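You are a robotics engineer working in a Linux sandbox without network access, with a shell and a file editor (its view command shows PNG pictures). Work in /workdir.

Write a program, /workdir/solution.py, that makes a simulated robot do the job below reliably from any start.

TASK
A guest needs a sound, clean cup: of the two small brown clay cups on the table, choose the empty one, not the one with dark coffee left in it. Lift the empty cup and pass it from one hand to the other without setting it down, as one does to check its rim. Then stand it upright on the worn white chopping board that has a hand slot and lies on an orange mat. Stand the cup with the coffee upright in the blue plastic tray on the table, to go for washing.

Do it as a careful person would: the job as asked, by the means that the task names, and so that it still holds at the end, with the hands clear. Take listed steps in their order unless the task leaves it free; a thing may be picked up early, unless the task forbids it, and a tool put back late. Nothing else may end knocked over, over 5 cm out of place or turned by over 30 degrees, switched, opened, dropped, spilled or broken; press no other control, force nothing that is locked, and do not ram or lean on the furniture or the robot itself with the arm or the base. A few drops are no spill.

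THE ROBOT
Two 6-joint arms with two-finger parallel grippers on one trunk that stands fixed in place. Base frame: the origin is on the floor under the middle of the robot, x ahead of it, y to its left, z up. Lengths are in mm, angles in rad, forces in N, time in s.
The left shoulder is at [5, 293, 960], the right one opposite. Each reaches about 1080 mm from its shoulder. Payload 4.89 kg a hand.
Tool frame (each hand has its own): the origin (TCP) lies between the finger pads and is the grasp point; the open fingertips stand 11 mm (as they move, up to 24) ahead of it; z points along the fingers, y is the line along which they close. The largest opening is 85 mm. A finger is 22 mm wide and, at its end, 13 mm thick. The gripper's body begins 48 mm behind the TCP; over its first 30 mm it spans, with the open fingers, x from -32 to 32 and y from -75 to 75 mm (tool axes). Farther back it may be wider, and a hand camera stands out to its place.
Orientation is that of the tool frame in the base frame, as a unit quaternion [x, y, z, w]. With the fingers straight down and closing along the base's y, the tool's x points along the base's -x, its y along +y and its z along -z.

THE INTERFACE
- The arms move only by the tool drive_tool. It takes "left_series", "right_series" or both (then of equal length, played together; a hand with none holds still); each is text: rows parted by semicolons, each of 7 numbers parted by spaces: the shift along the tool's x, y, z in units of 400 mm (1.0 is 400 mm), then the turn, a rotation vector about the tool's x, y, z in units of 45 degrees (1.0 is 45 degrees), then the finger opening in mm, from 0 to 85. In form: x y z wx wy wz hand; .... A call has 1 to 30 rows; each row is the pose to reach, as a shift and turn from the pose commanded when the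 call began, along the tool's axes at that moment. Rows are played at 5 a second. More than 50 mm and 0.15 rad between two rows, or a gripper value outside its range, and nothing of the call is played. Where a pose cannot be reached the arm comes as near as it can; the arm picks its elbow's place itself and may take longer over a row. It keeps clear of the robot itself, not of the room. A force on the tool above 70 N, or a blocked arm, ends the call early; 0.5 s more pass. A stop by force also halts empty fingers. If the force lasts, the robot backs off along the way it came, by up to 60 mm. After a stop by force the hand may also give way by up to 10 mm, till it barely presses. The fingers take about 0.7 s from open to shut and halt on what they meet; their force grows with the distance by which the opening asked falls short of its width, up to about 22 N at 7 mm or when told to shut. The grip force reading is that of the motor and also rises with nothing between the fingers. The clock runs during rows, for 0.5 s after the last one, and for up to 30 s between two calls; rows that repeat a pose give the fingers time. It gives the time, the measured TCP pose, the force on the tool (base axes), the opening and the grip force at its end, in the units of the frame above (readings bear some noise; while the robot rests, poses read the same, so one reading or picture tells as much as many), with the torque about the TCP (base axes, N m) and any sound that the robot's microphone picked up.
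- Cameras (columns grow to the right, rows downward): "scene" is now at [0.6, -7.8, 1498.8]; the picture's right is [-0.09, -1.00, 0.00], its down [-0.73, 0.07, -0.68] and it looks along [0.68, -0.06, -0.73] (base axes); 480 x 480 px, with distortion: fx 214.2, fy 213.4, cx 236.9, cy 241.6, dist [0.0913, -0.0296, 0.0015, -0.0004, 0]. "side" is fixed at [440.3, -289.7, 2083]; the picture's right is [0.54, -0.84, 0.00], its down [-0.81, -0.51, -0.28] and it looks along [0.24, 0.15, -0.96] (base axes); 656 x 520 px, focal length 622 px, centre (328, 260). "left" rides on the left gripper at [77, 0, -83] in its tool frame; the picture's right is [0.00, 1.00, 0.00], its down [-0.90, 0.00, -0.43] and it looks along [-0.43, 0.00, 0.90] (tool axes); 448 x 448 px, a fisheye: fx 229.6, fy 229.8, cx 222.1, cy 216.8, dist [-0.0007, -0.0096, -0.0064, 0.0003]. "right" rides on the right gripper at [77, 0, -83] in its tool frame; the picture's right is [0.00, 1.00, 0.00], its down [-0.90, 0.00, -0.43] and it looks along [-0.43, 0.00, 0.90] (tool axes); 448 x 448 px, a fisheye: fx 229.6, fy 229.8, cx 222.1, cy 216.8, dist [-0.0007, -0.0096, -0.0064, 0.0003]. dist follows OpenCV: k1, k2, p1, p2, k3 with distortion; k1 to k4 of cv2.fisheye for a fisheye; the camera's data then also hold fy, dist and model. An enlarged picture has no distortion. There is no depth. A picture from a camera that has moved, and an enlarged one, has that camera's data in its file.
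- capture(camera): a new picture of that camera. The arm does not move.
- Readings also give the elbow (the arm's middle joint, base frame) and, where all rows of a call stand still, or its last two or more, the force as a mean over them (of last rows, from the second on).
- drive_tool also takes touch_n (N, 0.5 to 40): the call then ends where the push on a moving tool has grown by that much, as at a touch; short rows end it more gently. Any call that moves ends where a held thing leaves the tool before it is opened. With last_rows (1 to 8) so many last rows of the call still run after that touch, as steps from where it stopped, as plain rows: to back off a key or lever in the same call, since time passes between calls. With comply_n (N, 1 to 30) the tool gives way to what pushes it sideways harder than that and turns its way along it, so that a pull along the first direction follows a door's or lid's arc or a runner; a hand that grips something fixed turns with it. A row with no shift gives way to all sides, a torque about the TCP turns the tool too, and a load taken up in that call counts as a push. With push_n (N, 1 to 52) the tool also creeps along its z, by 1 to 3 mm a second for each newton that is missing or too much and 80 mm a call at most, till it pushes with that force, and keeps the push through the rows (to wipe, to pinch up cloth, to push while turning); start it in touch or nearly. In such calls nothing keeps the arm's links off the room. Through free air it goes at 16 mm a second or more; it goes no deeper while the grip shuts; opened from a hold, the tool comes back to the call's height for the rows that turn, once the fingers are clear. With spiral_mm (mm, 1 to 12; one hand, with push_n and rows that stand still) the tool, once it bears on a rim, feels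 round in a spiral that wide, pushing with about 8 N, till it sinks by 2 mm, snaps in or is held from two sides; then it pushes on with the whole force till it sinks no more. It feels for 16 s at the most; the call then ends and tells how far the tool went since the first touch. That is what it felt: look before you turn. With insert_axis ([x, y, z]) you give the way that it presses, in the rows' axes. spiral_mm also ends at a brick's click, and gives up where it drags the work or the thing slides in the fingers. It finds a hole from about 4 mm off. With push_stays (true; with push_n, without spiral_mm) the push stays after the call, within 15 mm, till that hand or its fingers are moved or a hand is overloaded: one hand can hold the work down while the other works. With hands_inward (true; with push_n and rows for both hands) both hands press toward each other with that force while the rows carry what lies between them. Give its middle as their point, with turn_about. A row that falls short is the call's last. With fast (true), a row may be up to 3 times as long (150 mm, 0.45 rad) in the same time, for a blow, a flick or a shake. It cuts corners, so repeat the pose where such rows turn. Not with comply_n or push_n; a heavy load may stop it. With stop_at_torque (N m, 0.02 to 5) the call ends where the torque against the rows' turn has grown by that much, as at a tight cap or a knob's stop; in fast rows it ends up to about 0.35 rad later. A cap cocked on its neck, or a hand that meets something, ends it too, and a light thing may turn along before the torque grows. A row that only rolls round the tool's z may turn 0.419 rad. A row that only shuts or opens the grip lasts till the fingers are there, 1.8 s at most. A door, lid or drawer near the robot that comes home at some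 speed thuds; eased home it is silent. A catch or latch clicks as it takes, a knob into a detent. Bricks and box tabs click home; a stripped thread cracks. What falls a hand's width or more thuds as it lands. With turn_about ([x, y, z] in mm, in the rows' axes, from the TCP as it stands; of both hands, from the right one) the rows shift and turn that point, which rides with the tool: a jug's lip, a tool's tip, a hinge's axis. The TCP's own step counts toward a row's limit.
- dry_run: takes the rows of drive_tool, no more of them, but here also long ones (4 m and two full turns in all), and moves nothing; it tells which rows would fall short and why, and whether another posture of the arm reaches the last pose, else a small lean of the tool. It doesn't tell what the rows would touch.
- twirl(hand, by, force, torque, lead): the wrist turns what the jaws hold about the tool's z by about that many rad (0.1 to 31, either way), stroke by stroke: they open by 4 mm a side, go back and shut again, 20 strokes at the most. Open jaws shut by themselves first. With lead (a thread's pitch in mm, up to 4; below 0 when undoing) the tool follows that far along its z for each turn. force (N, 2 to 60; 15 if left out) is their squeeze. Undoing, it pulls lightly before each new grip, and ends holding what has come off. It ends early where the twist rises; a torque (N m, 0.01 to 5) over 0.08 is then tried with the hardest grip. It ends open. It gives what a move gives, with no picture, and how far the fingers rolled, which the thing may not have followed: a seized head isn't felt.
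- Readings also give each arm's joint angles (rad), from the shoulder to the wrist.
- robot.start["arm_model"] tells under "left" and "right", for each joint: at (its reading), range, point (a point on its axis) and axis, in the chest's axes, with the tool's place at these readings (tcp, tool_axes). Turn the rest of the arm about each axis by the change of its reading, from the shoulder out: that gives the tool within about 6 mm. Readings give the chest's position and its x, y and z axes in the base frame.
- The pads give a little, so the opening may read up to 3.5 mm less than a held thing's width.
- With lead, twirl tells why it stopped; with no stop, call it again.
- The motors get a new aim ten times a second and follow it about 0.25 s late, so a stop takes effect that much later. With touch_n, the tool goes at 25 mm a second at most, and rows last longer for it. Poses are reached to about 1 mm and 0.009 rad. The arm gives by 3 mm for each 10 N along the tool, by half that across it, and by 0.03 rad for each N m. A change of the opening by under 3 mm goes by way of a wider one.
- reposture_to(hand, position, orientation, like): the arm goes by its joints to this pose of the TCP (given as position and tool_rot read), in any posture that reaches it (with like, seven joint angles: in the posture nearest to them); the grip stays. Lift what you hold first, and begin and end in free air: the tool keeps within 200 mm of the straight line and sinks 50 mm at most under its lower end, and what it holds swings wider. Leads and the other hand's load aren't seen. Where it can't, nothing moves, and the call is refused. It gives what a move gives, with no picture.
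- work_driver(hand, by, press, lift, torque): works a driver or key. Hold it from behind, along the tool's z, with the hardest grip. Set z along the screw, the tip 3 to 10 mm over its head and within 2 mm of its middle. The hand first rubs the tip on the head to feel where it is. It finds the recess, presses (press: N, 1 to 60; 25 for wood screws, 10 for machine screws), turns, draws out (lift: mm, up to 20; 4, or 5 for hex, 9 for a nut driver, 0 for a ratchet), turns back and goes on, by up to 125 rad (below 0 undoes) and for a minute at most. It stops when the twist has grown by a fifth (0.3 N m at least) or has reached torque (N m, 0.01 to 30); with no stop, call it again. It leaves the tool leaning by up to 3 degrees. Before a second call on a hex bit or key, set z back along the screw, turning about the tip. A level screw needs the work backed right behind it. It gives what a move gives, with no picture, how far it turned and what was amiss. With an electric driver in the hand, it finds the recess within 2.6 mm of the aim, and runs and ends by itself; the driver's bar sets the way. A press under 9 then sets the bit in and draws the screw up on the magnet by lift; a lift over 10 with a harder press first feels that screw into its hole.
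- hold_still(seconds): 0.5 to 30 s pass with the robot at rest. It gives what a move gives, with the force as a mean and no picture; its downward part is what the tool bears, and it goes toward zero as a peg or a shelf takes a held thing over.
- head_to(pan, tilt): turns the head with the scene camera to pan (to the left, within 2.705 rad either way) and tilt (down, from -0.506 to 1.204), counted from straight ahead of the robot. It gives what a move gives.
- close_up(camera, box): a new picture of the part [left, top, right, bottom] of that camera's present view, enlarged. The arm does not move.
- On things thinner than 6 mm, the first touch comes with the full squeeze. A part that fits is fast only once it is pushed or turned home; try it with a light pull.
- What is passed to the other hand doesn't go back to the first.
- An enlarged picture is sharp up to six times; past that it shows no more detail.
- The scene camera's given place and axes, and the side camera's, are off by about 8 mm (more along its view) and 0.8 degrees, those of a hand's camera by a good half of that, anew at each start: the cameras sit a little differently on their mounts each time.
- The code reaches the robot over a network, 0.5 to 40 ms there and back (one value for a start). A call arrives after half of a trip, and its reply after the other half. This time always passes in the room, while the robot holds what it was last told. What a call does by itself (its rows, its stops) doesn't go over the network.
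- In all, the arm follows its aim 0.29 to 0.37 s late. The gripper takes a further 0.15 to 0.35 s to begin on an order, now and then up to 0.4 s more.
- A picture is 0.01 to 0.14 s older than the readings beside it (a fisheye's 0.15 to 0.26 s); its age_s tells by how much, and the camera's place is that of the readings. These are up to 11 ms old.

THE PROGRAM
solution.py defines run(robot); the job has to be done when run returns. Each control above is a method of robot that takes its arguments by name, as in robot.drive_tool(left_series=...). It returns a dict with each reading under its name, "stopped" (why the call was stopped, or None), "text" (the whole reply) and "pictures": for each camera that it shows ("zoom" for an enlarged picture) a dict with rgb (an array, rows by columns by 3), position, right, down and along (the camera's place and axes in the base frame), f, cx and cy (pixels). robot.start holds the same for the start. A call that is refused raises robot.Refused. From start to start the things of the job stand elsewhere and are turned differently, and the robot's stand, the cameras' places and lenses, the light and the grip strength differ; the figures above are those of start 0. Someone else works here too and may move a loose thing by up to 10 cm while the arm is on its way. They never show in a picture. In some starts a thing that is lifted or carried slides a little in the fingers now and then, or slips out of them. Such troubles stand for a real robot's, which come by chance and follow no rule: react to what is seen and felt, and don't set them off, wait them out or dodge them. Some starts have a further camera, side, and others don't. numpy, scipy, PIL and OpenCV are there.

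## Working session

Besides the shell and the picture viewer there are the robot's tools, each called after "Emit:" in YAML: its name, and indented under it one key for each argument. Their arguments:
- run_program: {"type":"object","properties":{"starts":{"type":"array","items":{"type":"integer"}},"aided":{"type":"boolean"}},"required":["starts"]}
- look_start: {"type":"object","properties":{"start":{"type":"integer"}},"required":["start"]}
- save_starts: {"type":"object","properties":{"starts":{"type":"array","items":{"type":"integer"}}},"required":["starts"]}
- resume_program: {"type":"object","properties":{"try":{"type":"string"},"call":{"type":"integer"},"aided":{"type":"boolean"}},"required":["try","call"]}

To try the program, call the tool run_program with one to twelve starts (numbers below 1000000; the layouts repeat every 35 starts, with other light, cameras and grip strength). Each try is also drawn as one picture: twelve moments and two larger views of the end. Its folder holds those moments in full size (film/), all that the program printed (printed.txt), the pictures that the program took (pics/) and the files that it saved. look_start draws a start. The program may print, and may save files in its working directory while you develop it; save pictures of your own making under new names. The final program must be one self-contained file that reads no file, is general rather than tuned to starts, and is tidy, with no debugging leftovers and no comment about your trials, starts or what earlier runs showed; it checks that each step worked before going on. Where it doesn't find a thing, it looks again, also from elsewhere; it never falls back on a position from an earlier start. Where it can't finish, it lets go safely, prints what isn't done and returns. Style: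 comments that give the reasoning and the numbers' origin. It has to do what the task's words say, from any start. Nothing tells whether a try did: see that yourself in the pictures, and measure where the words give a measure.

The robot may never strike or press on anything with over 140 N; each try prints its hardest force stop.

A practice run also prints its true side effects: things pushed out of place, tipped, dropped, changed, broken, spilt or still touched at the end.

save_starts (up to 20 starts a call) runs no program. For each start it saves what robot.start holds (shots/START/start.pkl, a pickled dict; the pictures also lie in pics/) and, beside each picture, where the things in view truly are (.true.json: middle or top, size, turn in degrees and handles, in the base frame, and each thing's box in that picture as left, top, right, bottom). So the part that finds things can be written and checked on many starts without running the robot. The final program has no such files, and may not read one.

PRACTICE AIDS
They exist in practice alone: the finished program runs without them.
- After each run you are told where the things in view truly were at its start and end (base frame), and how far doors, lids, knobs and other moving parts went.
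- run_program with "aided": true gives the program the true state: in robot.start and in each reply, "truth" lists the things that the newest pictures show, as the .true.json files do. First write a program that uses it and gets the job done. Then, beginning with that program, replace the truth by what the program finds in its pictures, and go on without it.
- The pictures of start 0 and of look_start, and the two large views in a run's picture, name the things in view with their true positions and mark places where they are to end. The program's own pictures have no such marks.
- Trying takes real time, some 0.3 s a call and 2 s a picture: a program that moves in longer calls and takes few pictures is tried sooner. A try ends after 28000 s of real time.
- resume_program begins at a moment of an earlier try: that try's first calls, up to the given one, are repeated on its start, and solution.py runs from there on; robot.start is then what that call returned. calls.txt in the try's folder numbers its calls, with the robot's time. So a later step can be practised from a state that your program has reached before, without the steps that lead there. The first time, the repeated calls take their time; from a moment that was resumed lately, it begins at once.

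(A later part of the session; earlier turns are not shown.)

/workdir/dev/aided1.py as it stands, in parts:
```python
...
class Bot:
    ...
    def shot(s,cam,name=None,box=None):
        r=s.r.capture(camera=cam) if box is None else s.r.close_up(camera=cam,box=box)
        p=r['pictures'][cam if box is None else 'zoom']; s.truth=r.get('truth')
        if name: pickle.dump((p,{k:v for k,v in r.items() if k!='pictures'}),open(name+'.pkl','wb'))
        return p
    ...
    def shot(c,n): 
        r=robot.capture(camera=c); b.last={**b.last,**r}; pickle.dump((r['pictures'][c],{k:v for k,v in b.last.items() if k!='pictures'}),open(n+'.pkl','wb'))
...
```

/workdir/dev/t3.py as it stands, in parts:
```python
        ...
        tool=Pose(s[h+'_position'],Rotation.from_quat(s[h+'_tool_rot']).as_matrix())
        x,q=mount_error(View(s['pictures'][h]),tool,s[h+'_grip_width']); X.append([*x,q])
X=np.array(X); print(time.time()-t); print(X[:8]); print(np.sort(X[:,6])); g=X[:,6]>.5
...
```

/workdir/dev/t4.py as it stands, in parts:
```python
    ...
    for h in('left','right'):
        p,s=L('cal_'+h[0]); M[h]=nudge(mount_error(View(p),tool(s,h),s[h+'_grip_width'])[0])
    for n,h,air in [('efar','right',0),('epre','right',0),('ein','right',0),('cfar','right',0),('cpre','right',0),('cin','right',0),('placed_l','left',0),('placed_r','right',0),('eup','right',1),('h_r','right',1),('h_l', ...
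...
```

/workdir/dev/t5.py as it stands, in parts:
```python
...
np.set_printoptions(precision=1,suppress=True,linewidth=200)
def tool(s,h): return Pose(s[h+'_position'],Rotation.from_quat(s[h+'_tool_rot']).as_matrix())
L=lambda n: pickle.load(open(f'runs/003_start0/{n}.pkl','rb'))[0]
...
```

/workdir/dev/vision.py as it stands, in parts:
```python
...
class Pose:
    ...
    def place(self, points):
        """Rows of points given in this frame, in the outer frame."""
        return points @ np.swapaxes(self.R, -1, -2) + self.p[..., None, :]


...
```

View /workdir/dev/m.png

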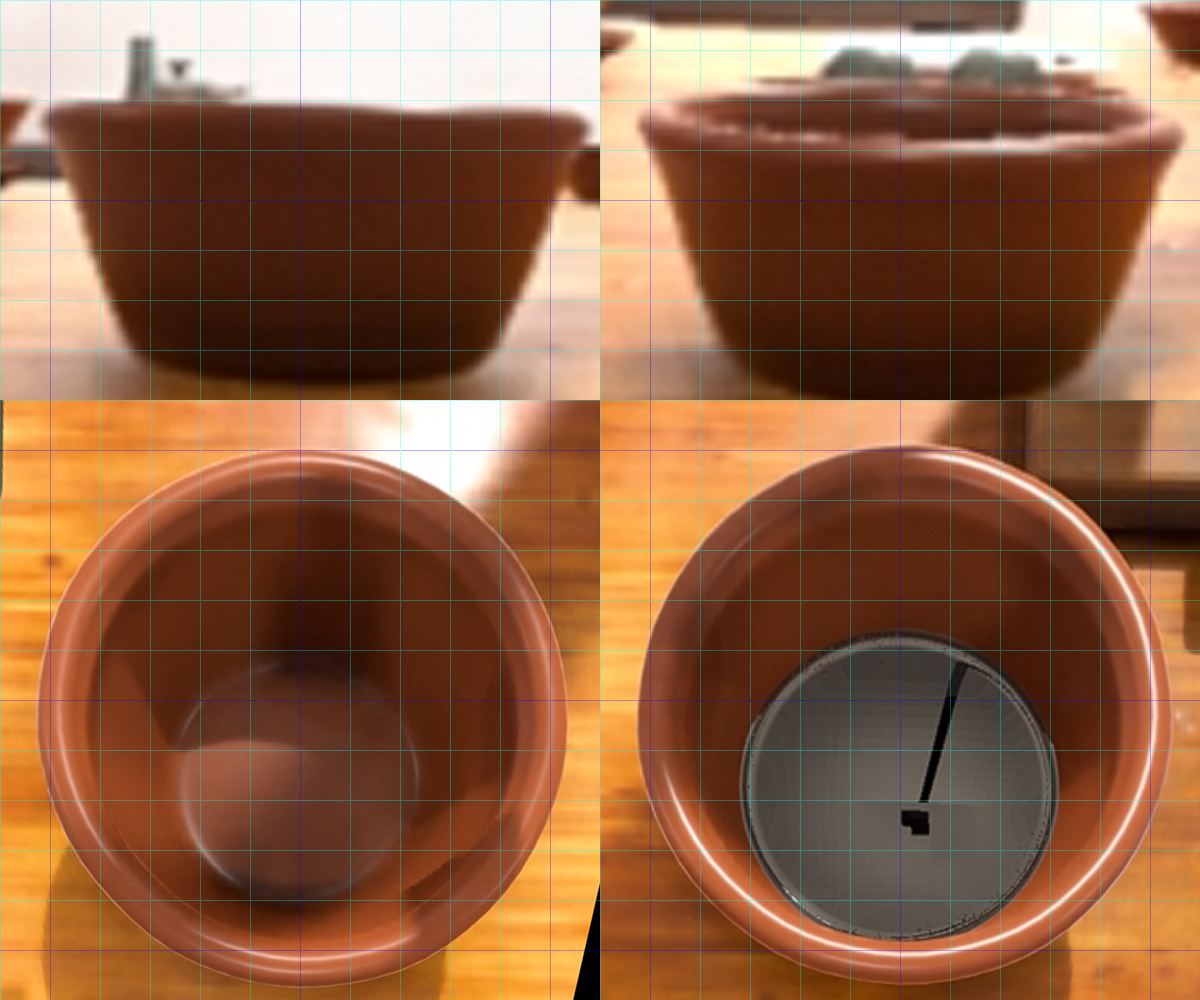

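```bash
cd /workdir; cat > dev/main.py <<'E'
"""Pass the empty clay cup from hand to hand onto the board; stand the coffee cup in the tray.

The cups are wider (104 mm) than the grippers open (85 mm), so a hand pinches the wall: one
finger inside, one outside, leaning as the wall flares. Things are found by fitting outlines
of known size to the pictures. Lengths are in mm, angles in degrees, forces in N.
"""
import cv2
import numpy as np
from scipy.spatial.transform import Rotation

UP = np.array([0.0, 0.0, 1.0])
SIDE = {"left": 1, "right": -1}
EMPTY, COFFEE = "empty cup", "coffee cup"

# The table top, and the part of it (middle, half sizes) that the arms can work on.
TABLE_Z = 900.0
ZONE_MIDDLE, ZONE_HALF = np.array([700.0, 0.0]), np.array([280.0, 780.0])

# The cup, measured in side and top views. Its frame sits in the middle of the lip's widest
# ring, z up. The rings (radius, height) are those that can form its outline.
LIP_R, LIP_Z = 52.3, 49.0
CUP_RINGS = np.array([(LIP_R, 0.0), (51.3, 2.2), (49.5, 3.0), (51.0, -3.0),
                      (42.5, -29.0), (36.5, -43.0), (33.0, -48.0)])
WALL_TOP = np.array([49.0, 3.0])    # radius and height where the wall's mid-line ends
WALL_LEAN = 20.0                    # the wall's flare: pads leaning so hold the cup level
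WALL_WIDTHS = (3.0, 13.0)           # grip readings that mean "wall held" (it is 6 to 8 thick)
COFFEE_DEPTH = 26.0                 # the coffee's surface lies this far under the lip

# The pinch. The fingertips stand 24 ahead of the TCP when shut. They go as deep as they can,
# since a deep grip outlasts a slide: nearly the pad's 37 mm, but short of the coffee.
TIP = 24.0
DEPTH = {EMPTY: 32.0, COFFEE: 25.0}
LEAST_DEPTH = 13.0                  # with less than this left, the cup is gripped anew
AJAR = 32.0                         # leaves 12 of play on each side of the wall
HOVER = 25.0                        # fingertips this far over the rim for the last look
# Two hands on opposite walls would meet at the knuckles. Swung this far about their
# closing axes, one back and one forward, they pass each other.
SWING = 18.0

# Cups travel low, so that one that slips has only a short way to fall: clear of the tray's
# 29 mm wall even after a slide of 20, and higher only to cross the other cup (52 tall).
CARRY = {EMPTY: 65.0, COFFEE: 55.0}
CARRY_OVER_CUP = 85.0

ATTEMPTS = 6


class Setback(Exception):
    """A step didn't work out; the hands are freed and the cup is looked for again."""


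# ---------------------------------------------------------------- geometry

class Pose:
    """A frame, or a stack of frames: origin p, axes as the columns of R."""

    def __init__(self, p, R=np.eye(3)):
        self.p, self.R = np.asarray(p, float), np.asarray(R, float)

    def __mul__(self, other):
        return Pose(self.p + (self.R @ other.p[..., None])[..., 0], self.R @ other.R)

    def inverse(self):
        back = np.swapaxes(self.R, -1, -2)
        return Pose(-(back @ self.p[..., None])[..., 0], back)

    def place(self, points):
        """Rows of points given in this frame, in the outer frame."""
        return points @ np.swapaxes(self.R, -1, -2) + self.p[..., None, :]

    def shifted(self, by):
        return Pose(self.p + by, self.R)

    def backed(self, by):
        """A tool pose drawn back along its fingers."""
        return self.shifted(-by * self.R[:, 2])

    def tilt(self):
        return np.degrees(np.arccos(np.clip(self.R[2, 2], -1, 1)))


def nudge(x):
    """The pose for a shift and a rotation vector (six numbers, or rows of six)."""
    x = np.asarray(x, float)
    return Pose(x[..., :3], Rotation.from_rotvec(x[..., 3:], degrees=True).as_matrix())


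def heading(angle):
    return np.array([np.cos(np.radians(angle)), np.sin(np.radians(angle)), 0.0])


def apart(a, b):
    """Distance as seen from above."""
    return np.linalg.norm((a - b)[:2])


def off_line(point, a, b):
    """Distance of a point from the stretch a-b, as seen from above."""
    along = (b - a)[:2]
    t = np.clip((point - a)[:2] @ along / (along @ along + 1e-9), 0, 1)
    return apart(point, a + t * (b - a))


def pinch(hand, bearing, swing, depth):
    """The tool's pose in the cup's frame for a pinch of the wall at this bearing."""
    out, lean = heading(bearing), np.radians(WALL_LEAN)
    z = -(np.cos(lean) * UP + np.sin(lean) * out)
    y = SIDE[hand] * (np.cos(lean) * out - np.sin(lean) * UP)
    middle = WALL_TOP @ [out, UP] + z * depth / 2
    # The swing turns about the middle of the gripped part, so the pads stay square on the wall.
    return (Pose(middle, np.column_stack([np.cross(y, z), y, z]))
            * nudge([0, 0, 0, 0, swing, 0])).backed(TIP - depth / 2)


def bearing_of(tool, cup):
    """Where on the cup the tool is, as a bearing in the cup's frame."""
    x, y, _ = (cup.inverse() * tool.backed(-TIP / 2)).p
    return np.degrees(np.arctan2(y, x))


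def levelled(cup):
    """The cup's frame turned upright the shortest way."""
    turn = Rotation.align_vectors([UP], [cup.R[:, 2]])[0]
    return Pose(cup.p, turn.as_matrix() @ cup.R)


# ---------------------------------------------------------------- vision

class View:
    """A picture in which points of the base frame can be looked up."""

    def __init__(self, picture):
        self.lens = picture
        self.pose = Pose(picture["position"],
                         np.column_stack([picture[k] for k in ("right", "down", "along")]))
        self.rgb = np.asarray(picture["rgb"], np.float32)

    def pixels(self, points):
        """OpenCV's camera models; rays far outside the picture are held at its outside."""
        lens, k = self.lens, self.lens.get("dist")
        x, y, z = np.moveaxis((points - self.pose.p) @ self.pose.R, -1, 0)
        if lens.get("model") == "fisheye":
            r = np.hypot(x, y) + 1e-9
            angle = np.minimum(np.arctan2(r, z), 1.4)
            s = angle * np.polyval([*k[::-1], 1.0], angle ** 2) / r
            u, v = x * s, y * s
        else:
            u, v = (np.clip(w / np.maximum(z, 1e-3), -1.4, 1.4) for w in (x, y))
            if k is not None:
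                r2 = u * u + v * v
                s = np.polyval([k[4], k[1], k[0], 1.0], r2)
                u, v = (u * s + 2 * k[2] * u * v + k[3] * (r2 + 2 * u * u),
                        v * s + 2 * k[3] * u * v + k[2] * (r2 + 2 * v * v))
        return lens["cx"] + lens["f"] * u, lens["cy"] + lens.get("fy", lens["f"]) * v

    def colours(self, points):
        """The colours at rows of points; black outside the picture."""
        u, v = (np.atleast_2d(w).astype(np.float32) for w in self.pixels(points))
        return cv2.remap(self.rgb, u, v, cv2.INTER_LINEAR)


def clayness(rgb):
    """About 0.2 on the red-brown clay; about 0 on the orange wood and on all that is grey."""
    return (rgb[..., 0] - 2 * rgb[..., 1] + rgb[..., 2]) / (rgb.sum(-1) + 30)


def warmth(rgb):
    """Over 0.25 on wood and clay, near 0 on the board and on coffee, about -0.1 on the tray."""
    return (rgb[..., 0] - rgb[..., 2]) / (rgb.sum(-1) + 30)


def best_fit(score, reach, first=2000, rounds=16, count=200, keep=24):
    """The nudge within +-reach that scores best, by differential evolution.

    score(rows, coarse) rates many nudges at once. coarse falls from 1 to 0: edges are first
    sought in a wide band, which finds them from afar, then in a narrow one, which is exact.
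    """
    rng = np.random.default_rng(0)
    x = rng.uniform(-1, 1, (first, 6)) * reach
    x[0] = 0
    for k in range(rounds):
        best = x[np.argsort(-score(x, max(0.0, 1 - k / (rounds - 6))))[:keep]]
        a, b, c = best[rng.integers(keep, size=(3, count))]
        bred = (a + best[0]) / 2 if k > 3 else a
        bred = bred + rng.uniform(0.3, 1.0, (count, 1)) * (b - c)
        bred += rng.normal(size=bred.shape) * reach * 0.04 * 0.78 ** k
        x = np.vstack([best, np.clip(bred, -reach, reach)])
    return best[0]


def mount_error(shots):
    """How a hand camera really sits, from (view, tool pose) pairs with the fingers wide open.

    The pads' outline is known in the tool frame (22 wide, 6.5 thick, tips 11 ahead of the
    TCP, 85 apart) and shows dark against the table. Gives the correction and its score.
    """
    w = 42.6
    corners = np.array([(-11, w, -20), (-11, w, 11), (11, w, 11), (11, w + 6.5, 11), (11, w + 6.5, 3)])
    t = np.linspace(0.15, 0.85, 7)[:, None]
    points = np.vstack([a + t * (b - a) for a, b in zip(corners[:-1], corners[1:])])
    out = np.repeat([(-0.7, -0.7, 0), (0, -1, 0), (0.7, 0, 0.7), (0, 1, 0)], len(t), axis=0)
    points, out = (np.vstack([v, v * [1, -1, 1]]) for v in (points, out))
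    reach = np.array([10, 10, 20, 1, 1, 1.0])   # over three times the stated mounting errors

    def score(x, coarse):
        gap, total = 0.6 + 2.5 * coarse, 0
        for view, tool in shots:
            seen_as = view.pose * nudge(x).inverse() * view.pose.inverse() * tool
            dark, light = (view.colours(seen_as.place(points + s * gap * out)).max(-1) for s in (-1, 1))
            total = total + np.tanh((light - dark) / 120).mean(-1)
        return total / len(shots) - 0.02 * ((x / reach) ** 2).sum(-1)

    x = best_fit(score, reach)
    return nudge(x), score(x[None], 0.3)[0]


def cup_outline(cups, eye, count):
    """Points of each cup's outline and its outward normals, in the plane of the lip.

    Seen from the eye, each ring covers a circle in that plane; the outline is their hull.
    """
    normals = np.array([heading(a) for a in np.arange(count) * 360 / count])
    eye = (cups.inverse() * Pose(eye)).p
    height = np.maximum(eye[:, 2:], 10.0)
    scale = height / (height - CUP_RINGS[:, 1])
    extent = ((1 - scale)[..., None] * (eye @ normals.T)[:, None]
              + (scale * CUP_RINGS[:, 0])[..., None])
    ring = extent.argmax(1)
    scale = np.take_along_axis(scale, ring, 1)[..., None]
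    points = (1 - scale) * (eye * [1, 1, 0])[:, None] + scale * CUP_RINGS[ring, :1] * normals
    return cups.place(points), normals @ np.swapaxes(cups.R, -1, -2)


def cup_score(view, cups, gap, count=48):
    """0 to 1: how much of each outline has clay just inside and something else just outside."""
    points, normals = cup_outline(cups, view.pose.p, count)
    inner, outer = view.colours(points - gap * normals), view.colours(points + gap * normals)
    tint = np.tanh((clayness(inner) - clayness(outer)) / 0.12)
    step = np.tanh(np.linalg.norm(inner - outer, axis=-1) / 80) * np.clip(0.5 + 2 * tint, 0, 1)
    return (np.clip((clayness(inner) - 0.02) / 0.08, 0, 1) * (tint + step) / 2).mean(-1)


def fit_cup(views, guess, reach, pivot=None, pull=0.01):
    """The cup's pose and score; the guess is nudged in the pivot's frame and pulls lightly."""
    reach, pivot = np.array(reach, float), pivot or guess
    local = pivot.inverse() * guess
    # The narrowest band is 1.3 pixels, but no less than the hand-made lip is out of round.
    fine = [max(1.6, 1.3 * np.linalg.norm(v.pose.p - guess.p) / v.lens["f"]) for v in views]

    def match(x, coarse):
        cups = pivot * nudge(x) * local
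        return np.mean([cup_score(v, cups, gap + 5 * coarse) for v, gap in zip(views, fine)], axis=0)

    x = best_fit(lambda x, coarse: match(x, coarse) - pull * ((x / (reach + 1e-6)) ** 2).sum(-1),
                 reach, first=1500 if reach[3:].any() else 200)
    return pivot * nudge(x) * local, match(x[None], 0.3)[0]


def cup_candidates(view, middle, half, most):
    """The likeliest places of standing cups in an area, best first."""
    grid = np.mgrid[-half[0]:half[0]:7.0, -half[1]:half[1]:7.0].reshape(2, -1).T + middle[:2]
    grid = np.column_stack([grid, np.full(len(grid), TABLE_Z + LIP_Z + 3)])
    score = np.concatenate([cup_score(view, Pose(part), 7.0, 32)
                            for part in np.array_split(grid, len(grid) // 4000 + 1)])
    found = []
    while len(found) < most and score.max() > 0.2:
        found.append(Pose(grid[score.argmax()]))
        score[np.linalg.norm(grid - found[-1].p, axis=1) < 1.5 * LIP_R] = 0
    return found


def coffee_share(view, cup):
    """How much of the spot where coffee would show is without the clay's colour."""
    spots = np.array([r * heading(a) for r in (8, 16, 24, 30) for a in range(0, 360, 15)])
    spots -= COFFEE_DEPTH * UP
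    eye = (cup.inverse() * Pose(view.pose.p)).p
    at_lip = spots + (eye - spots) * COFFEE_DEPTH / (COFFEE_DEPTH + eye[2])
    spots = spots[np.linalg.norm(at_lip, axis=1) < 38]      # the rest is behind the near wall
    if not len(spots):
        return 0.0
    rgb = view.colours(cup.place(spots))
    return float(np.mean((warmth(rgb) < 0.13) & (clayness(rgb) < 0.06)))


class Stand:
    """A rectangular thing that a cup is to stand on or in."""

    def __init__(self, name, size, edge_height, floor_height, warmths):
        self.name, self.half, self.warmths = name, np.array(size) / 2, warmths
        self.edge_z, self.floor_z = TABLE_Z + edge_height, TABLE_Z + floor_height
        self.pose = None

    def margin(self, point):
        """How far a point lies inside the outline; below 0 outside."""
        return np.min(self.half - np.abs((self.pose.inverse() * Pose(point)).p[:2]))

    def fit(self, views, guess, reach, warmths):
        """The pose and score of the outline: own colour inside it, wood outside.

        Dark and clay-coloured points (hands, cups, the floor) count neither way.
        """
        t = np.linspace(-0.9, 0.9, 10)
        edge = np.array([(s, v, 0) for s in (-1, 1) for v in t] + [(v, s, 0) for s in (-1, 1) for v in t])
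        out = np.trunc(edge)
        edge = edge * [*self.half, 0]
        fill = np.vstack([edge[::2] * 0.7, edge[1::4] * 0.3])

        def evidence(view, points):
            rgb = view.colours(points)
            warm, lit = warmth(rgb), rgb.max(-1) > 100
            own = lit & (warm > warmths[0]) & (warm < warmths[1])
            return (1.0 * own - (lit & (warm > 0.2) & (clayness(rgb) < 0.08))).mean(-1)

        def score(x, coarse):
            poses, gap = guess * nudge(x), 7 + 25 * coarse
            return np.mean([evidence(v, poses.place(edge - gap * out)) + evidence(v, poses.place(fill))
                            - evidence(v, poses.place(edge + gap * out)) for v in views], axis=0) / 3

        x = best_fit(score, np.array(reach, float), first=4000)
        return guess * nudge(x), score(x[None], 0.3)[0]

    def search(self, view):
        """Look for it, by its own colour, all over the work zone."""
        pose, score = self.fit([view], Pose([*ZONE_MIDDLE, self.edge_z]),
                               [*ZONE_HALF, 0, 0, 0, 90], self.warmths)
        if score > 0.5:
            self.pose = pose
        return score > 0.5

    def follow(self, views):
        """Find it again near its last place. Close to, a hand camera bleaches the tray white."""
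        pose, score = self.fit(views, self.pose, [130, 130, 0, 0, 0, 40], (-1.0, 0.15))
        if score > 0.3:
            self.pose = pose
        return score > 0.3


# ---------------------------------------------------------------- the robot

class Rig:
    """The robot's arms and cameras, in poses of the base frame."""

    def __init__(self, robot):
        self.robot, self.reading = robot, robot.start
        self.opening = dict.fromkeys(SIDE, 85.0)
        self.mount = {}

    def tool(self, hand):
        return Pose(self.reading[hand + "_position"],
                    Rotation.from_quat(self.reading[hand + "_tool_rot"]).as_matrix())

    def holds(self, hand):
        return (self.opening[hand] == 0
                and WALL_WIDTHS[0] < self.reading[hand + "_grip_width"] < WALL_WIDTHS[1])

    def way(self, hand, goal):
        """The shift and rotation vector (rad) from the tool to a goal, in the tool's axes."""
        step = self.tool(hand).inverse() * goal
        return np.concatenate([step.p, Rotation.from_matrix(step.R).as_rotvec()])

    def rows(self, hand, way, shares):
        unit = way / np.repeat([400, np.pi / 4], 3)
        return ";".join(" ".join(f"{v:.5f}" for v in [*unit * s, self.opening[hand]]) for s in shares)

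    def drive(self, ways, shares, **options):
        series = {hand + "_series": self.rows(hand, way, shares) for hand, way in ways.items()}
        self.reading = self.robot.drive_tool(**series, **options)
        return self.reading["stopped"]

    def reaches(self, hand, goal):
        series = self.rows(hand, self.way(hand, goal), (0.25, 0.5, 0.75, 1))
        return "every row is in reach" in self.robot.dry_run(**{hand + "_series": series})["text"]

    def move(self, goals, speed=140.0, within=8.0):
        """Go straight to the goals, easing in and out, and stand still for the next picture."""
        for _ in range(4):
            ways = {hand: self.way(hand, goal) for hand, goal in goals.items()}
            # Rows play at 5 a second. Easing makes the longest 1.6 times the mean, so a mean of
            # 28 mm or 0.085 rad stays under the limits; what 28 rows can't cover is left over.
            need = max(max(np.linalg.norm(w[:3]) / (speed / 5), np.linalg.norm(w[3:]) / 0.085)
                       for w in ways.values())
            count = int(np.clip(np.ceil(need), 2, 28))
            eased = (1 - np.cos(np.pi * np.minimum(np.arange(1, count + 3) / count, 1))) / 2
            stopped = self.drive(ways, eased * min(1.0, 28 / max(need, 1.0)))
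            if stopped:
                raise Setback(f"a move was stopped ({stopped})")
            left = [self.way(hand, goal) for hand, goal in goals.items()]
            miss = max(max(np.linalg.norm(w[:3]), 100 * np.linalg.norm(w[3:])) for w in left)
            if miss < within:
                return
        if miss > 8:
            raise Setback(f"a pose was missed by {miss:.0f} mm")

    def feel(self, hand, goal, speed, force):
        """Creep to the goal; True if a touch (or the loss of the load) ended the move."""
        way = self.way(hand, goal)
        count = int(np.clip(np.ceil(np.linalg.norm(way[:3]) / (speed / 5)), 2, 28))
        shares = np.minimum(np.arange(1, count + 2) / count, 1)
        return bool(self.drive({hand: way}, shares, touch_n=force))

    def fingers(self, hand, opening):
        """Six still rows cover the gripper's delay (0.75 s at most) and most of its stroke."""
        self.opening[hand] = opening
        self.drive({hand: np.zeros(6)}, np.zeros(6))

    def view(self, camera):
        view = View(self.robot.capture(camera=camera)["pictures"][camera])
        if camera in self.mount:
            view.pose = view.pose * self.mount[camera]
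        return view

    def enlarged(self, scene, point):
        """A close-up from the scene camera of about 260 mm round a point."""
        u, v = scene.pixels(point)
        half = 130 * scene.lens["f"] / np.linalg.norm(point - scene.pose.p)
        u, v = np.clip([u, v], half, np.array(scene.rgb.shape[1::-1]) - half - 1)
        box = [int(u - half), int(v - half), int(u + half), int(v + half)]
        return View(self.robot.close_up(camera="scene", box=box)["pictures"]["zoom"])


def downward(x, y, z):
    """Fingers straight down, the hand camera on the robot's side of them."""
    return Pose([x, y, z], np.diag([-1.0, 1.0, -1.0]))


def parked(hand):
    """250 over the table and out to the side: clear of all, and out of the scene camera's way."""
    return downward(540, 540 * SIDE[hand], TABLE_Z + 250)


# ---------------------------------------------------------------- the job

class Job:
    def __init__(self, robot):
        self.rig = Rig(robot)
        # Sizes, then the heights of the outline and of the floor over the table.
        self.board = Stand("chopping board", (450, 270), 11, 11, (-0.035, 0.15))
        self.tray = Stand("tray", (310, 290), 20, 4, (-1.0, -0.035))
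        self.goal = {EMPTY: self.board, COFFEE: self.tray}
        self.cups = {}      # where each cup last stood
        self.held = {}      # for each hand that holds a cup: the cup's pose in the tool frame
        self.passed = False

    # ---- looking

    def calibrate(self):
        """Correct the hand cameras, which sit up to 12 mm off, by the view of their fingers."""
        rig, shots = self.rig, {hand: [] for hand in SIDE}
        # Something dark behind a finger spoils the fit; from another place it is gone.
        for shift in ([0, 0, 0], [60, 0, 0], [60, -120, 0]):
            hands = [hand for hand in SIDE if hand not in rig.mount]
            if not hands:
                return
            rig.move({h: parked(h).shifted(np.multiply(shift, [1, SIDE[h], 1])) for h in hands})
            for hand in hands:
                shots[hand].append(mount_error([(rig.view(hand), rig.tool(hand))]))
                error, score = max(shots[hand], key=lambda shot: shot[1])
                if score > 0.62 or len(shots[hand]) == 3:
                    rig.mount[hand] = error

    def floor_under(self, point):
        """The height of what a cup stands on there: its foot (radius 33) decides."""
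        return max([TABLE_Z] + [s.floor_z for s in self.goal.values() if s.pose and s.margin(point) > 0])

    def standing(self, point):
        return Pose([*point[:2], self.floor_under(point) + LIP_Z])

    def identify(self, view, guess, reach):
        """(kind, pose, score) of the standing cup near a guess."""
        cup, score = fit_cup([view], self.standing(guess.p), [reach, reach, 0, 0, 0, 0], pull=0)
        return COFFEE if coffee_share(view, cup) > 0.45 else EMPTY, cup, score

    def survey(self, kinds):
        """Find the board, the tray and these cups; failing that, look again from elsewhere."""
        rig = self.rig
        rig.move({hand: parked(hand) for hand in SIDE})
        stands, best = list(self.goal.values()), {}

        def note(kind, cup, score):
            if score > best.get(kind, 0.45):
                best[kind], self.cups[kind] = score, cup

        def complete():
            return not stands and all(kind in best for kind in kinds)

        for pan in (0.0, 0.4, -0.4):
            rig.reading = rig.robot.head_to(pan=pan, tilt=0.7)      # 0.7 rad centres the table
            scene = rig.view("scene")
            stands = [stand for stand in stands if not stand.search(scene)]
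            for guess in cup_candidates(scene, ZONE_MIDDLE, ZONE_HALF, 5):
                if len(best) < 2 or min(best.values()) < 0.6:
                    note(*self.identify(rig.enlarged(scene, guess.p), guess, 15))
            if complete():
                return
        for hand in SIDE:
            for y in (400, 120):
                rig.move({hand: downward(620, y * SIDE[hand], TABLE_Z + 280)})
                view = rig.view(hand)
                stands = [stand for stand in stands if not stand.search(view)]
                for guess in cup_candidates(view, rig.tool(hand).p, (250, 300), 3):
                    note(*self.identify(view, guess, 15))
            rig.move({hand: parked(hand)})
            if complete():
                return
        missing = [s.name for s in stands] + [kind for kind in kinds if kind not in best]
        raise Setback("not found: " + ", ".join(missing))

    def sight(self, hand, kind):
        """Find a standing cup with the hand camera, up to 140 from where it last stood."""
        view, found = self.rig.view(hand), {}
        for guess in cup_candidates(view, self.cups[kind].p, (140, 140), 3):
            seen, cup, score = self.identify(view, guess, 12)
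            if score > 0.4 and seen not in found:
                found[seen] = cup
        self.cups.update(found)
        return view if kind in found else None

    def held_cup(self, hand, views):
        """Measure how the cup sits in the hand now; gives its pose in the base frame.

        Between the pads it can slide (tool x, z), swivel (about y) and sag a little (about x).
        """
        if not self.rig.holds(hand):
            raise Setback(f"the cup is no longer in the {hand} hand")
        tool = self.rig.tool(hand)
        cup, score = fit_cup(views, tool * self.held[hand], [12, 3, 26, 14, 30, 0],
                             pivot=tool.backed(-TIP / 2))
        if score < 0.25:
            raise Setback(f"the cup in the {hand} hand can't be made out")
        self.held[hand] = tool.inverse() * cup
        return cup

    def grip_depth(self, hand):
        """How far the fingertips are down the wall."""
        tips = self.held[hand].inverse() * Pose([0, 0, TIP])
        return (WALL_TOP[1] - tips.p[2]) / np.cos(np.radians(WALL_LEAN))

    # ---- handling

    def choose_pinch(self, hand, kind, swing):
        """A pinch that has room and is in reach. The far side, where tall things stand, is never used.

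        The empty cup is best taken near the hand's own side, where the hand-over needs it; the
        coffee cup from the robot's side, which keeps the wrist farthest from what is behind it.
        """
        cup, liked = self.cups[kind], 120 if kind == EMPTY else 180

        def cost(angle):
            out, total = heading(SIDE[hand] * angle), abs(angle - liked) / 10
            # The outer finger and its knuckle reach 135 from the cup's axis at a cup's height,
            # 25 to each side; the fingertip comes down near the table 70 from the axis.
            for other in (c for k, c in self.cups.items() if k != kind):
                total += max(0, LIP_R + 45 - off_line(other.p, cup.p + 55 * out, cup.p + 135 * out))
            for stand in self.goal.values():
                total += max(0, 30 - abs(stand.margin(cup.p + 65 * out)))
            return total

        for angle in sorted(range(75, 226, 15), key=cost):
            grip = pinch(hand, SIDE[hand] * angle, swing, DEPTH[kind])
            if self.rig.reaches(hand, cup * grip):
                return grip
        raise Setback(f"the {kind} is out of the {hand} hand's reach")

    def take(self, hand, cup, grip):
        """From the hover pose, lower the fingers astride the wall and shut them."""
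        rig = self.rig
        if rig.feel(hand, cup * grip, 20.0, 2.0) and np.linalg.norm(rig.way(hand, cup * grip)[:3]) > 5:
            raise Setback(f"the {hand} fingers met something on the way down")
        rig.move({hand: cup * grip}, within=1.5)
        rig.fingers(hand, 0.0)
        if not rig.holds(hand):
            raise Setback(f"the {hand} fingers missed the cup's wall")
        self.held[hand] = rig.tool(hand).inverse() * cup

    def approach(self, hand, kind, swing):
        """Hover over the wall till two looks agree: someone may be moving the cup."""
        rig, hover = self.rig, DEPTH[kind] + HOVER
        rig.opening[hand] = AJAR
        grip, chosen_at = self.choose_pinch(hand, kind, swing), self.cups[kind].p
        back = hover + 60
        for _ in range(8):
            before = self.cups[kind]
            rig.move({hand: (before * grip).backed(back)})
            if self.sight(hand, kind) is None:
                if back > hover + 100:
                    break
                back += 60      # a wider view, in which the fingers hide less
                continue
            cup = self.cups[kind]
            if back == hover and apart(cup.p, before.p) < 3:
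                return cup, grip
            back = hover
            if apart(cup.p, chosen_at) > 30:
                rig.move({hand: rig.tool(hand).shifted(30 * UP)})
                grip, chosen_at = self.choose_pinch(hand, kind, swing), cup.p
        raise Setback(f"the {hand} camera found no {kind} at rest")

    def pick(self, hand, kind, swing):
        rig = self.rig
        cup, grip = self.approach(hand, kind, swing)
        self.take(hand, cup, grip)
        rig.move({hand: rig.tool(hand).shifted((TABLE_Z + CARRY[kind] + LIP_Z - cup.p[2]) * UP)}, 50.0)
        self.held_cup(hand, [rig.view(hand)])
        if self.grip_depth(hand) < LEAST_DEPTH:
            raise Setback(f"the {kind} has slid to the fingertips")

    def carry(self, hand, kind, to, turn=0.0):
        """Bring the cup, level and turned by this much, over a point of the table."""
        rig, held = self.rig, self.held[hand]
        cup = levelled(rig.tool(hand) * held)
        crosses = any(off_line(c.p, cup.p, to) < 2 * LIP_R + 15 for k, c in self.cups.items() if k != kind)
        z = TABLE_Z + LIP_Z + (CARRY_OVER_CUP if crosses else CARRY[kind])
        if z > cup.p[2] + 8:
            rig.move({hand: Pose([*cup.p[:2], z], cup.R) * held.inverse()}, 50.0)
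        there = Pose([*to[:2], z], nudge([0, 0, 0, 0, 0, turn]).R @ cup.R)
        rig.move({hand: there * held.inverse()}, 100.0)

    def meeting_place(self):
        """The nearest spot that both hands reach well, over the table and off the coffee cup."""
        start = self.cups[EMPTY].p
        # No nearer to the robot than the cup or the board's middle, so surely over the table.
        near = min(start[0], self.board.pose.p[0] - 40, 670)
        spots = [np.array([x, y, 0.0]) for x in np.linspace(near, 680, 4) for y in range(-60, 61, 20)]
        return min(spots, key=lambda s: apart(s, start) + 3 * max(0, 170 - apart(s, self.cups[COFFEE].p)))

    def hand_over(self, giver, taker):
        """The taker pinches the opposite wall; only then does the giver let go."""
        rig, hover = self.rig, DEPTH[EMPTY] + HOVER
        cup = rig.tool(giver) * self.held[giver]
        turn = 90 * SIDE[giver] - bearing_of(rig.tool(giver), Pose(cup.p))
        self.carry(giver, EMPTY, self.meeting_place(), (turn + 180) % 360 - 180)

        rig.opening[taker] = AJAR
        cup = rig.tool(giver) * self.held[giver]
        for back in (hover + 25, hover, hover, hover, hover):
            grip = pinch(taker, bearing_of(rig.tool(giver), cup) + 180, SWING, DEPTH[EMPTY])
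            aimed = cup * grip
            rig.move({taker: aimed.backed(back)})
            cup = self.held_cup(giver, [rig.view(giver), rig.view(taker)])
            if back == hover and np.linalg.norm((cup * grip).p - aimed.p) < 4:
                break
        else:
            raise Setback("the cup doesn't stay still in the hand")
        self.take(taker, cup, grip)

        self.let_go(giver)
        self.held_cup(taker, [rig.view(taker)])
        self.passed = True
        rig.move({giver: parked(giver)})

    def lower(self, hand):
        """Set the held cup down where it is, by touch."""
        rig = self.rig
        cup = rig.tool(hand) * self.held[hand]
        down = Pose(self.standing(cup.p).p, levelled(cup).R) * self.held[hand].inverse()
        if rig.tool(hand).p[2] > down.p[2] + 25:
            # A slide may bring the foot down sooner than reckoned, so all of it goes by touch.
            if rig.feel(hand, down.shifted(12 * UP), 25.0, 3.0):
                return True
        return rig.feel(hand, down.shifted(-12 * UP), 10.0, 3.0)

    def let_go(self, hand):
        """Open and draw the fingers out along the wall."""
        rig = self.rig
        rig.fingers(hand, AJAR)
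        self.held.pop(hand, None)
        rig.move({hand: rig.tool(hand).backed(DEPTH[EMPTY] + 45)}, 60.0)

    def deliver(self, hand, kind):
        """Stand the held cup in the middle of its goal, which may have been moved meanwhile."""
        rig, stand = self.rig, self.goal[kind]
        for _ in range(4):
            self.carry(hand, kind, stand.pose.p)
            view = rig.view(hand)
            cup = self.held_cup(hand, [view])
            if not stand.follow([view, rig.view("scene")]):
                raise Setback(f"the {stand.name} isn't where it was")
            if apart(cup.p, stand.pose.p) < 30:
                break
        if not self.lower(hand):
            raise Setback(f"the {kind} didn't touch down")
        cup = self.held_cup(hand, [rig.view(hand)])
        if abs(cup.p[2] - stand.floor_z - LIP_Z) > 12:
            raise Setback(f"the {kind} touched down at the wrong height")
        self.cups[kind] = self.standing(cup.p)
        self.let_go(hand)
        if self.sight(hand, kind) is None or not self.arrived(kind):
            raise Setback(f"the {kind} doesn't stand on the {stand.name}")
        rig.move({hand: parked(hand)})

    def arrived(self, kind):
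        """Whether the cup stands wholly inside its goal, with 25 to spare for the tray's wall."""
        return (kind == COFFEE or self.passed) and self.goal[kind].margin(self.cups[kind].p) > LIP_R + 25

    def free_hands(self):
        """After a setback: draw empty hands out, then set down what is still held."""
        rig = self.rig
        for hand in sorted(SIDE, key=lambda h: h in self.held and rig.holds(h)):
            if hand in self.held and rig.holds(hand):
                self.lower(hand)
            if rig.tool(hand).p[2] < TABLE_Z + 200:
                self.let_go(hand)

    # ---- the steps in order

    def serve(self, kind):
        """Get one cup to its goal, starting afresh after each setback."""
        # The hand on the board's side ends with the empty cup. The other starts with it.
        taker, giver = ("left", "right") if self.board.pose.p[1] > self.tray.pose.p[1] else ("right", "left")
        if kind == COFFEE:
            self.pick(giver, kind, 0.0)
            self.deliver(giver, kind)
            return
        if self.passed:     # once passed, it stays with the second hand
            self.pick(taker, kind, 0.0)
        else:
            self.pick(giver, kind, -SWING)
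            self.hand_over(giver, taker)
        self.deliver(taker, kind)

    def work(self):
        """Each round looks at the table and does the first step that isn't done."""
        self.calibrate()
        setbacks = 0
        for _ in range(ATTEMPTS + 4):
            try:
                self.survey([EMPTY, COFFEE])
                self.todo = [kind for kind in (EMPTY, COFFEE) if not self.arrived(kind)]
                if not self.todo:
                    return
                self.serve(self.todo[0])
            except (Setback, self.rig.robot.Refused) as trouble:
                print("Setback:", trouble)
                self.free_hands()
                setbacks += 1


def run(robot):
    job = Job(robot)
    job.todo = [EMPTY, COFFEE]
    job.work()
    for kind in job.todo:
        print(f"Not done: the {kind} isn't known to stand on the {job.goal[kind].name}.")
    if not job.todo:
        print("Done.")
E
cat > dev/t6.py <<'E'
import sys,time,pickle,json,glob; sys.path.insert(0,'dev')
from main import *
np.set_printoptions(precision=0,suppress=True,linewidth=200)
for i in range(40):
    s=pickle.load(open(f'shots/{i}/start.pkl','rb')); v=View(s['pictures']['scene'])
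    th=json.load(open(f'shots/{i}/pics/000_scene.true.json'))['things']
    cups=[np.array(t['centre']) for t in th if 'cup' in t['name']]
    t0=time.time(); out=f'{i:2d} '
    for st,n in ((Stand("b", (450, 270), 11, 11, (-0.035, 0.15)),'board'),(Stand("t", (310, 290), 20, 4, (-1.0, -0.035)),'tray')):
        pose,sc=st.fit([v],Pose([*ZONE_MIDDLE, st.edge_z]),[*ZONE_HALF, 0, 0, 0, 90], st.warmths)
        t=[t for t in th if n in t['name']][0]; c=np.array(t.get('top',t.get('centre')))
        out+=f'{n} {apart(pose.p,c):3.0f} q{sc:.2f} | '
    for g in cup_candidates(v,ZONE_MIDDLE,ZONE_HALF,4):
        cup,sc=fit_cup([v],Pose([*g.p[:2],949]),[15,15,0,0,0,0],pull=0)
        d=min(apart(cup.p,c) for c in cups)
        out+=f"[{d:3.0f} q{sc:.2f} c{coffee_share(v,cup):.2f}] " if d<50 else f"(x q{sc:.2f}) "
    print(out,'%.1fs'%(time.time()-t0))
E
python3 dev/t6.py
```

```text
 0 board  18 q1.00 | tray  36 q0.68 | [ 19 q0.64 c0.00] [ 19 q0.65 c0.84] (x q0.43) (x q0.45)  1.2s
 1 board  13 q0.99 | tray  54 q0.67 | [ 11 q0.71 c0.00] [ 12 q0.65 c1.00] (x q0.43) (x q0.38)  1.2s
 2 board  10 q0.94 | tray   6 q0.77 | [ 14 q0.56 c0.60] [ 11 q0.59 c0.00] (x q0.39) (x q0.36)  1.2s
 3 board  16 q0.92 | tray  14 q0.74 | [ 19 q0.63 c0.00] [ 27 q0.52 c0.92] (x q0.41) (x q0.39)  1.2s
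 4 board  34 q0.90 | tray  26 q0.76 | [ 24 q0.57 c0.19] [ 20 q0.47 c0.50] (x q0.40) (x q0.44)  1.1s
 5 board  13 q0.92 | tray  10 q0.71 | [ 12 q0.60 c0.51] [ 18 q0.55 c0.92] (x q0.40) (x q0.42)  1.3s
 6 board   8 q1.00 | tray  10 q0.73 | [  9 q0.70 c0.89] [  8 q0.60 c0.00] (x q0.43) (x q0.43)  1.2s
 7 board  10 q0.92 | tray  16 q0.78 | [  7 q0.62 c0.00] [ 12 q0.55 c0.57] (x q0.31) (x q0.29)  1.6s
 8 board  15 q0.97 | tray  41 q0.62 | [ 14 q0.61 c0.24] [ 16 q0.61 c0.88] (x q0.40) (x q0.37)  1.6s
 9 board  20 q0.99 | tray  31 q0.76 | [ 26 q0.56 c0.00] [ 32 q0.44 c0.23] (x q0.38) (x q0.34)  1.5s
10 board   1 q0.97 | tray  25 q0.62 | [  4 q0.64 c0.00] [  6 q0.58 c0.94] (x q0.31) (x q0.35)  1.4s
11 board  10 q0.92 | tray   7 q0.73 | [ 14 q0.59 c0.82] [  4 q0.57 c0.02] (x q0.42) (x q0.38)  1.1s
12 board  15 q1.00 | tray  45 q0.67 | [ 12 q0.58 c0.80] [  8 q0.55 c0.25] (x q0.43) (x q0.30)  1.4s
13 board  28 q0.82 | tray  42 q0.68 | [ 11 q0.65 c0.00] [ 10 q0.65 c0.89] (x q0.40) (x q0.34)  1.5s
14 board   3 q0.97 | tray  13 q0.71 | [  3 q0.65 c0.00] [ 10 q0.62 c0.79] (x q0.36) (x q0.32)  1.4s
15 board  23 q0.96 | tray  51 q0.67 | [ 21 q0.71 c0.00] [ 25 q0.63 c1.00] (x q0.38) (x q0.37)  1.4s
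16 board  18 q0.96 | tray  18 q0.70 | [ 11 q0.50 c0.37] (x q0.55) [ 14 q0.51 c0.78] (x q0.40)  1.4s
17 board  14 q0.99 | tray  10 q0.62 | [ 12 q0.65 c0.00] [ 12 q0.54 c0.92] (x q0.44) (x q0.42)  1.4s
18 board  25 q1.00 | tray  28 q0.84 | [ 25 q0.42 c0.00] (x q0.44) [ 30 q0.41 c0.90] (x q0.32)  1.2s
19 board  23 q1.00 | tray  23 q0.77 | [ 23 q0.59 c0.00] [ 29 q0.59 c0.98] (x q0.38) (x q0.33)  1.1s
20 board  31 q0.87 | tray  53 q0.67 | [ 25 q0.69 c0.00] [ 32 q0.65 c0.90] (x q0.35) (x q0.30)  1.1s
21 board   7 q0.85 | tray  22 q0.56 | [ 14 q0.66 c0.00] [ 10 q0.62 c0.75] (x q0.41) (x q0.36)  1.4s
22 board  10 q1.00 | tray  19 q0.76 | [  9 q0.53 c0.00] [ 25 q0.52 c0.59] (x q0.41) (x q0.40)  1.2s
23 board  17 q1.00 | tray  44 q0.59 | [ 17 q0.72 c0.00] [ 20 q0.68 c0.98] (x q0.39) (x q0.37)  1.2s
24 board  21 q0.99 | tray  42 q0.62 | [ 19 q0.64 c0.00] [ 19 q0.65 c0.92] (x q0.37) (x q0.27)  1.1s
25 board  16 q0.89 | tray  14 q0.60 | [ 11 q0.67 c0.00] [ 12 q0.65 c0.26] (x q0.36) (x q0.35)  1.4s
26 board  13 q0.97 | tray   9 q0.76 | [ 14 q0.59 c0.00] [ 21 q0.58 c0.98] (x q0.41) (x q0.35)  1.4s
27 board  20 q0.91 | tray  27 q0.54 | [ 16 q0.66 c0.00] [ 18 q0.66 c0.85] (x q0.41) (x q0.34)  1.4s
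28 board   3 q0.96 | tray  29 q0.61 | [  7 q0.63 c0.00] [  9 q0.54 c0.94] (x q0.35) (x q0.39)  1.4s
29 board  32 q0.98 | tray  26 q0.77 | [ 30 q0.55 c0.00] [ 34 q0.51 c0.69] (x q0.40) (x q0.35)  1.4s
30 board   6 q0.98 | tray   4 q0.71 | [  9 q0.68 c0.00] [ 11 q0.64 c0.63] (x q0.40) (x q0.39)  1.2s
31 board   4 q0.99 | tray  12 q0.76 | [  7 q0.71 c0.00] [ 16 q0.62 c0.89] (x q0.42) (x q0.33)  1.2s
32 board  30 q0.89 | tray  16 q0.59 | [ 13 q0.65 c0.83] [ 16 q0.62 c0.00] (x q0.37) (x q0.32)  1.3s
33 board  15 q0.97 | tray  16 q0.67 | [ 10 q0.68 c0.00] [  4 q0.57 c0.94] (x q0.32) (x q0.29)  1.3s
34 board  15 q0.90 | tray  39 q0.64 | [ 14 q0.61 c0.00] [ 14 q0.56 c0.94] (x q0.26) (x q0.29)  1.5s
35 board  18 q1.00 | tray  41 q0.68 | [ 16 q0.66 c0.00] [ 18 q0.66 c0.81] (x q0.40) (x q0.39)  1.6s
36 board  13 q1.00 | tray  28 q0.66 | [ 11 q0.68 c0.00] [ 13 q0.64 c0.78] (x q0.40) (x q0.39)  1.5s
37 board   9 q1.00 | tray   9 q0.76 | [ 11 q0.62 c1.00] [  6 q0.62 c0.00] (x q0.45) (x q0.30)  1.6s
38 board   9 q0.90 | tray  28 q0.63 | [ 10 q0.70 c0.00] [  9 q0.60 c0.69] (x q0.41) (x q0.35)  1.5s
39 board  15 q0.92 | tray  29 q0.75 | [ 16 q0.63 c1.00] [ 13 q0.55 c0.57] (x q0.35) (x q0.38)  1.4s
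```

```bash
cd /workdir; cat > dev/debug.py <<'E'


# ================= development wrapper (not part of the final program)
import pickle, sys, functools, traceback
np.set_printoptions(precision=1, suppress=True, linewidth=220)
_log = None; _S = {'n': 0, 'truth': [], 'job': None, 'things': {}}
def L(*a): print(*a, file=_log, flush=True)
def _cups(): return [t for t in _S['truth'] if 'cup' in t['name'] and 'centre' in t]
def _err(cup):
    c = _cups()
    if not c: return ''
    mid = cup.p - 23 * cup.R[:, 2]
    t = min(c, key=lambda t: np.linalg.norm(np.array(t['centre']) - mid))
    return f"err {mid - np.array(t['centre'])} tilt {cup.tilt():.1f}/{t['tilt']}"
class _Robot:
    def __init__(s, r): s.r = r; s.start = r.start; s.Refused = r.Refused; s.last = r.start
    def __getattr__(s, name):
        def call(**kw):
            out = getattr(s.r, name)(**kw); _S['n'] += 1
            if out.get('truth'): _S['truth'] = out['truth']
            if name in ('capture', 'close_up'):
                cam, p = next(iter(out['pictures'].items())); job = _S['job']
                where = [f.name for f in traceback.extract_stack() if f.name in ('calibrate','survey','approach','pick','hand_over','deliver','take','sight')]
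                pickle.dump((p, {**{k: v for k, v in s.last.items() if k not in ('pictures', 'arm_model')}, 'truth': _S['truth'], 'cam': cam, 'where': where,
                    'mount': {h: (m.p, m.R) for h, m in job.rig.mount.items()}, 'held': {h: (m.p, m.R) for h, m in job.held.items()},
                    'cups': {h: m.p for h, m in job.cups.items()}}), open(f"p{_S['n']:03d}_{cam}.pkl", 'wb'))
            elif 'time' in out:
                s.last = out
                hs = [h for h in SIDE if h + '_series' in kw]
                snd = [l for l in out['text'].split('\n') if 'sound' in l or 'heard' in l or 'microphone' in l]
                L(f"    #{_S['n']} t{out['time']}", ' '.join(f"{h[0]}{np.array(out[h+'_position']).round().astype(int)} w{out[h+'_grip_width']} F{out.get(h+'_mean force', out[h+'_force'])} T{out[h+'_wrist_torque']}" for h in hs),
                  ' '.join(f"{[int(x) for x in t['centre']]}t{t['tilt']}" for t in _cups()), 'touch' if 'touch_n' in kw else '', str(out['stopped'] or '')[:90], snd or '')
            return out
        return call
def _wrap(owner, name, after):
    f = owner[name] if isinstance(owner, dict) else getattr(owner, name)
    @functools.wraps(f)
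    def g(*a, **k):
        r = f(*a, **k); after(r, *a); return r
    if isinstance(owner, dict): owner[name] = g
    else: setattr(owner, name, g)
def _enter(name):
    f = getattr(Job, name)
    def g(self, *a, **k):
        _S['job'] = self; L('>', name, *[x for x in a if isinstance(x, (str, float))])
        try: return f(self, *a, **k)
        except Setback as e: L('!!', name, e); raise
    setattr(Job, name, g)
for _n in ('calibrate', 'survey', 'pick', 'take', 'hand_over', 'deliver', 'lower', 'let_go', 'free_hands', 'work'): _enter(_n)
_wrap(globals(), 'mount_error', lambda r, *a: L('  mount', r[0].p, 'q%.2f' % r[1]))
_wrap(globals(), 'fit_cup', lambda r, *a: L('  fit', r[0].p, _err(r[0]), 'q%.2f' % r[1]))
_wrap(globals(), 'coffee_share', lambda r, *a: L('      coffee %.2f' % r))
def _stand(r, s, *a):
    t = [np.array(t.get('centre', t.get('top'))) for t in _S['truth'] if s.name in t['name']]
    L('  stand', s.name, r[0].p, 'err', (r[0].p - t[0])[:2] if t else '', 'q%.2f' % r[1])
_wrap(Stand, 'fit', _stand)
_wrap(Job, 'held_cup', lambda r, s, h, v: L('      depth %.1f' % s.grip_depth(h), 'cup in tool', s.held[h].p, 'axis in base', r.R[:, 2] * 57.3))
_wrap(Job, 'choose_pinch', lambda r, s, *a: L('  bearing %.0f' % bearing_of(r, Pose([0, 0, 0]))))
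_run = run
def run(robot):
    global _log
    _log = open('log.txt', 'w'); _S['truth'] = robot.start.get('truth') or []
    L('grip', robot.start['left_finger_force'], 'cams', list(robot.start['pictures']))
    _run(_Robot(robot))
E
cat dev/main.py dev/debug.py > solution.py
```

```text
(no output)
```

Emit:
run_program:
  starts: [1]
  aided: true

```text
start 1: the program ran to its end; ended at 159 s after 105 calls; force stops 0; side effects: none; picture: runs/008_start1/film.png
truly, at the start (base frame, mm): clay salsa cup middle [657.0, 38.0, 926.0], turned -138.0 degrees; worn chopping board top [674.0, 373.0, 911.0], turned -93.0 degrees; clay salsa cup middle [743.0, -123.0, 926.0], turned -88.0 degrees; plastic tray middle [621.0, -563.0, 914.0], turned -95.0 degrees; worn chopping board middle [674.0, 373.0, 906.0], turned -93.0 degrees; third table drawer middle [684.0, 60.0, 782.0], slid to 0.0 (shut 0.0, open 330.0); tortilla press lever middle [920.0, -151.0, 1170.0], turned to 112.0 degrees (shut -1.0, open 112.0); masa ball middle [920.0, 7.0, 924.0]
truly, at the end (base frame, mm): clay salsa cup middle [684.0, 379.0, 937.0], turned -104.0 degrees; worn chopping board top [674.0, 373.0, 911.0], turned -93.0 degrees; clay salsa cup middle [614.0, -559.0, 930.0], turned -92.0 degrees; plastic tray middle [621.0, -563.0, 914.0], turned -95.0 degrees; non-slip mat middle [708.0, 488.0, 901.0], turned -85.0 degrees; worn chopping board middle [674.0, 373.0, 906.0], turned -93.0 degrees; fourth table drawer middle [684.0, -515.0, 782.0], slid to 0.0 (shut 0.0, open 330.0); kitchen timer dial middle [860.0, -670.0, 948.0], turned to 0.0 degrees (shut 0.0, open 355.0); plum tomato middle [772.0, 784.0, 929.0]; second table drawer middle [684.0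, 635.0, 782.0], slid to 0.0 (shut 0.0, open 330.0); kitchen timer middle [860.0, -670.0, 917.0], turned -90.0 degrees; plum tomato middle [758.0, 853.0, 930.0]
truly, parts that move: third table drawer slides from 0 (shut) to 330 (open) mm: 0 at the start, 0 to 0 on the way, 0 at the end; tortilla press lever turns from -1 (shut) to 112 (open) degrees: 112 at the start, 112 to 112 on the way, 112 at the end; fourth table drawer slides from 0 (shut) to 330 (open) mm: 0 at the start, 0 to 0 on the way, 0 at the end; kitchen timer dial turns from 0 (shut) to 355 (open) degrees: 0 at the start, 0 to 0 on the way, 0 at the end; second table drawer slides from 0 (shut) to 330 (open) mm: 0 at the start, 0 to 0 on the way, 0 at the end; kitchen scale tare button slides from 0 (shut) to 2 (open) mm: -0 at the start, -0 to -0 on the way, -0 at the end
Setback: the coffee cup has slid to the fingertips
Setback: the coffee cup didn't touch down
Done.
```

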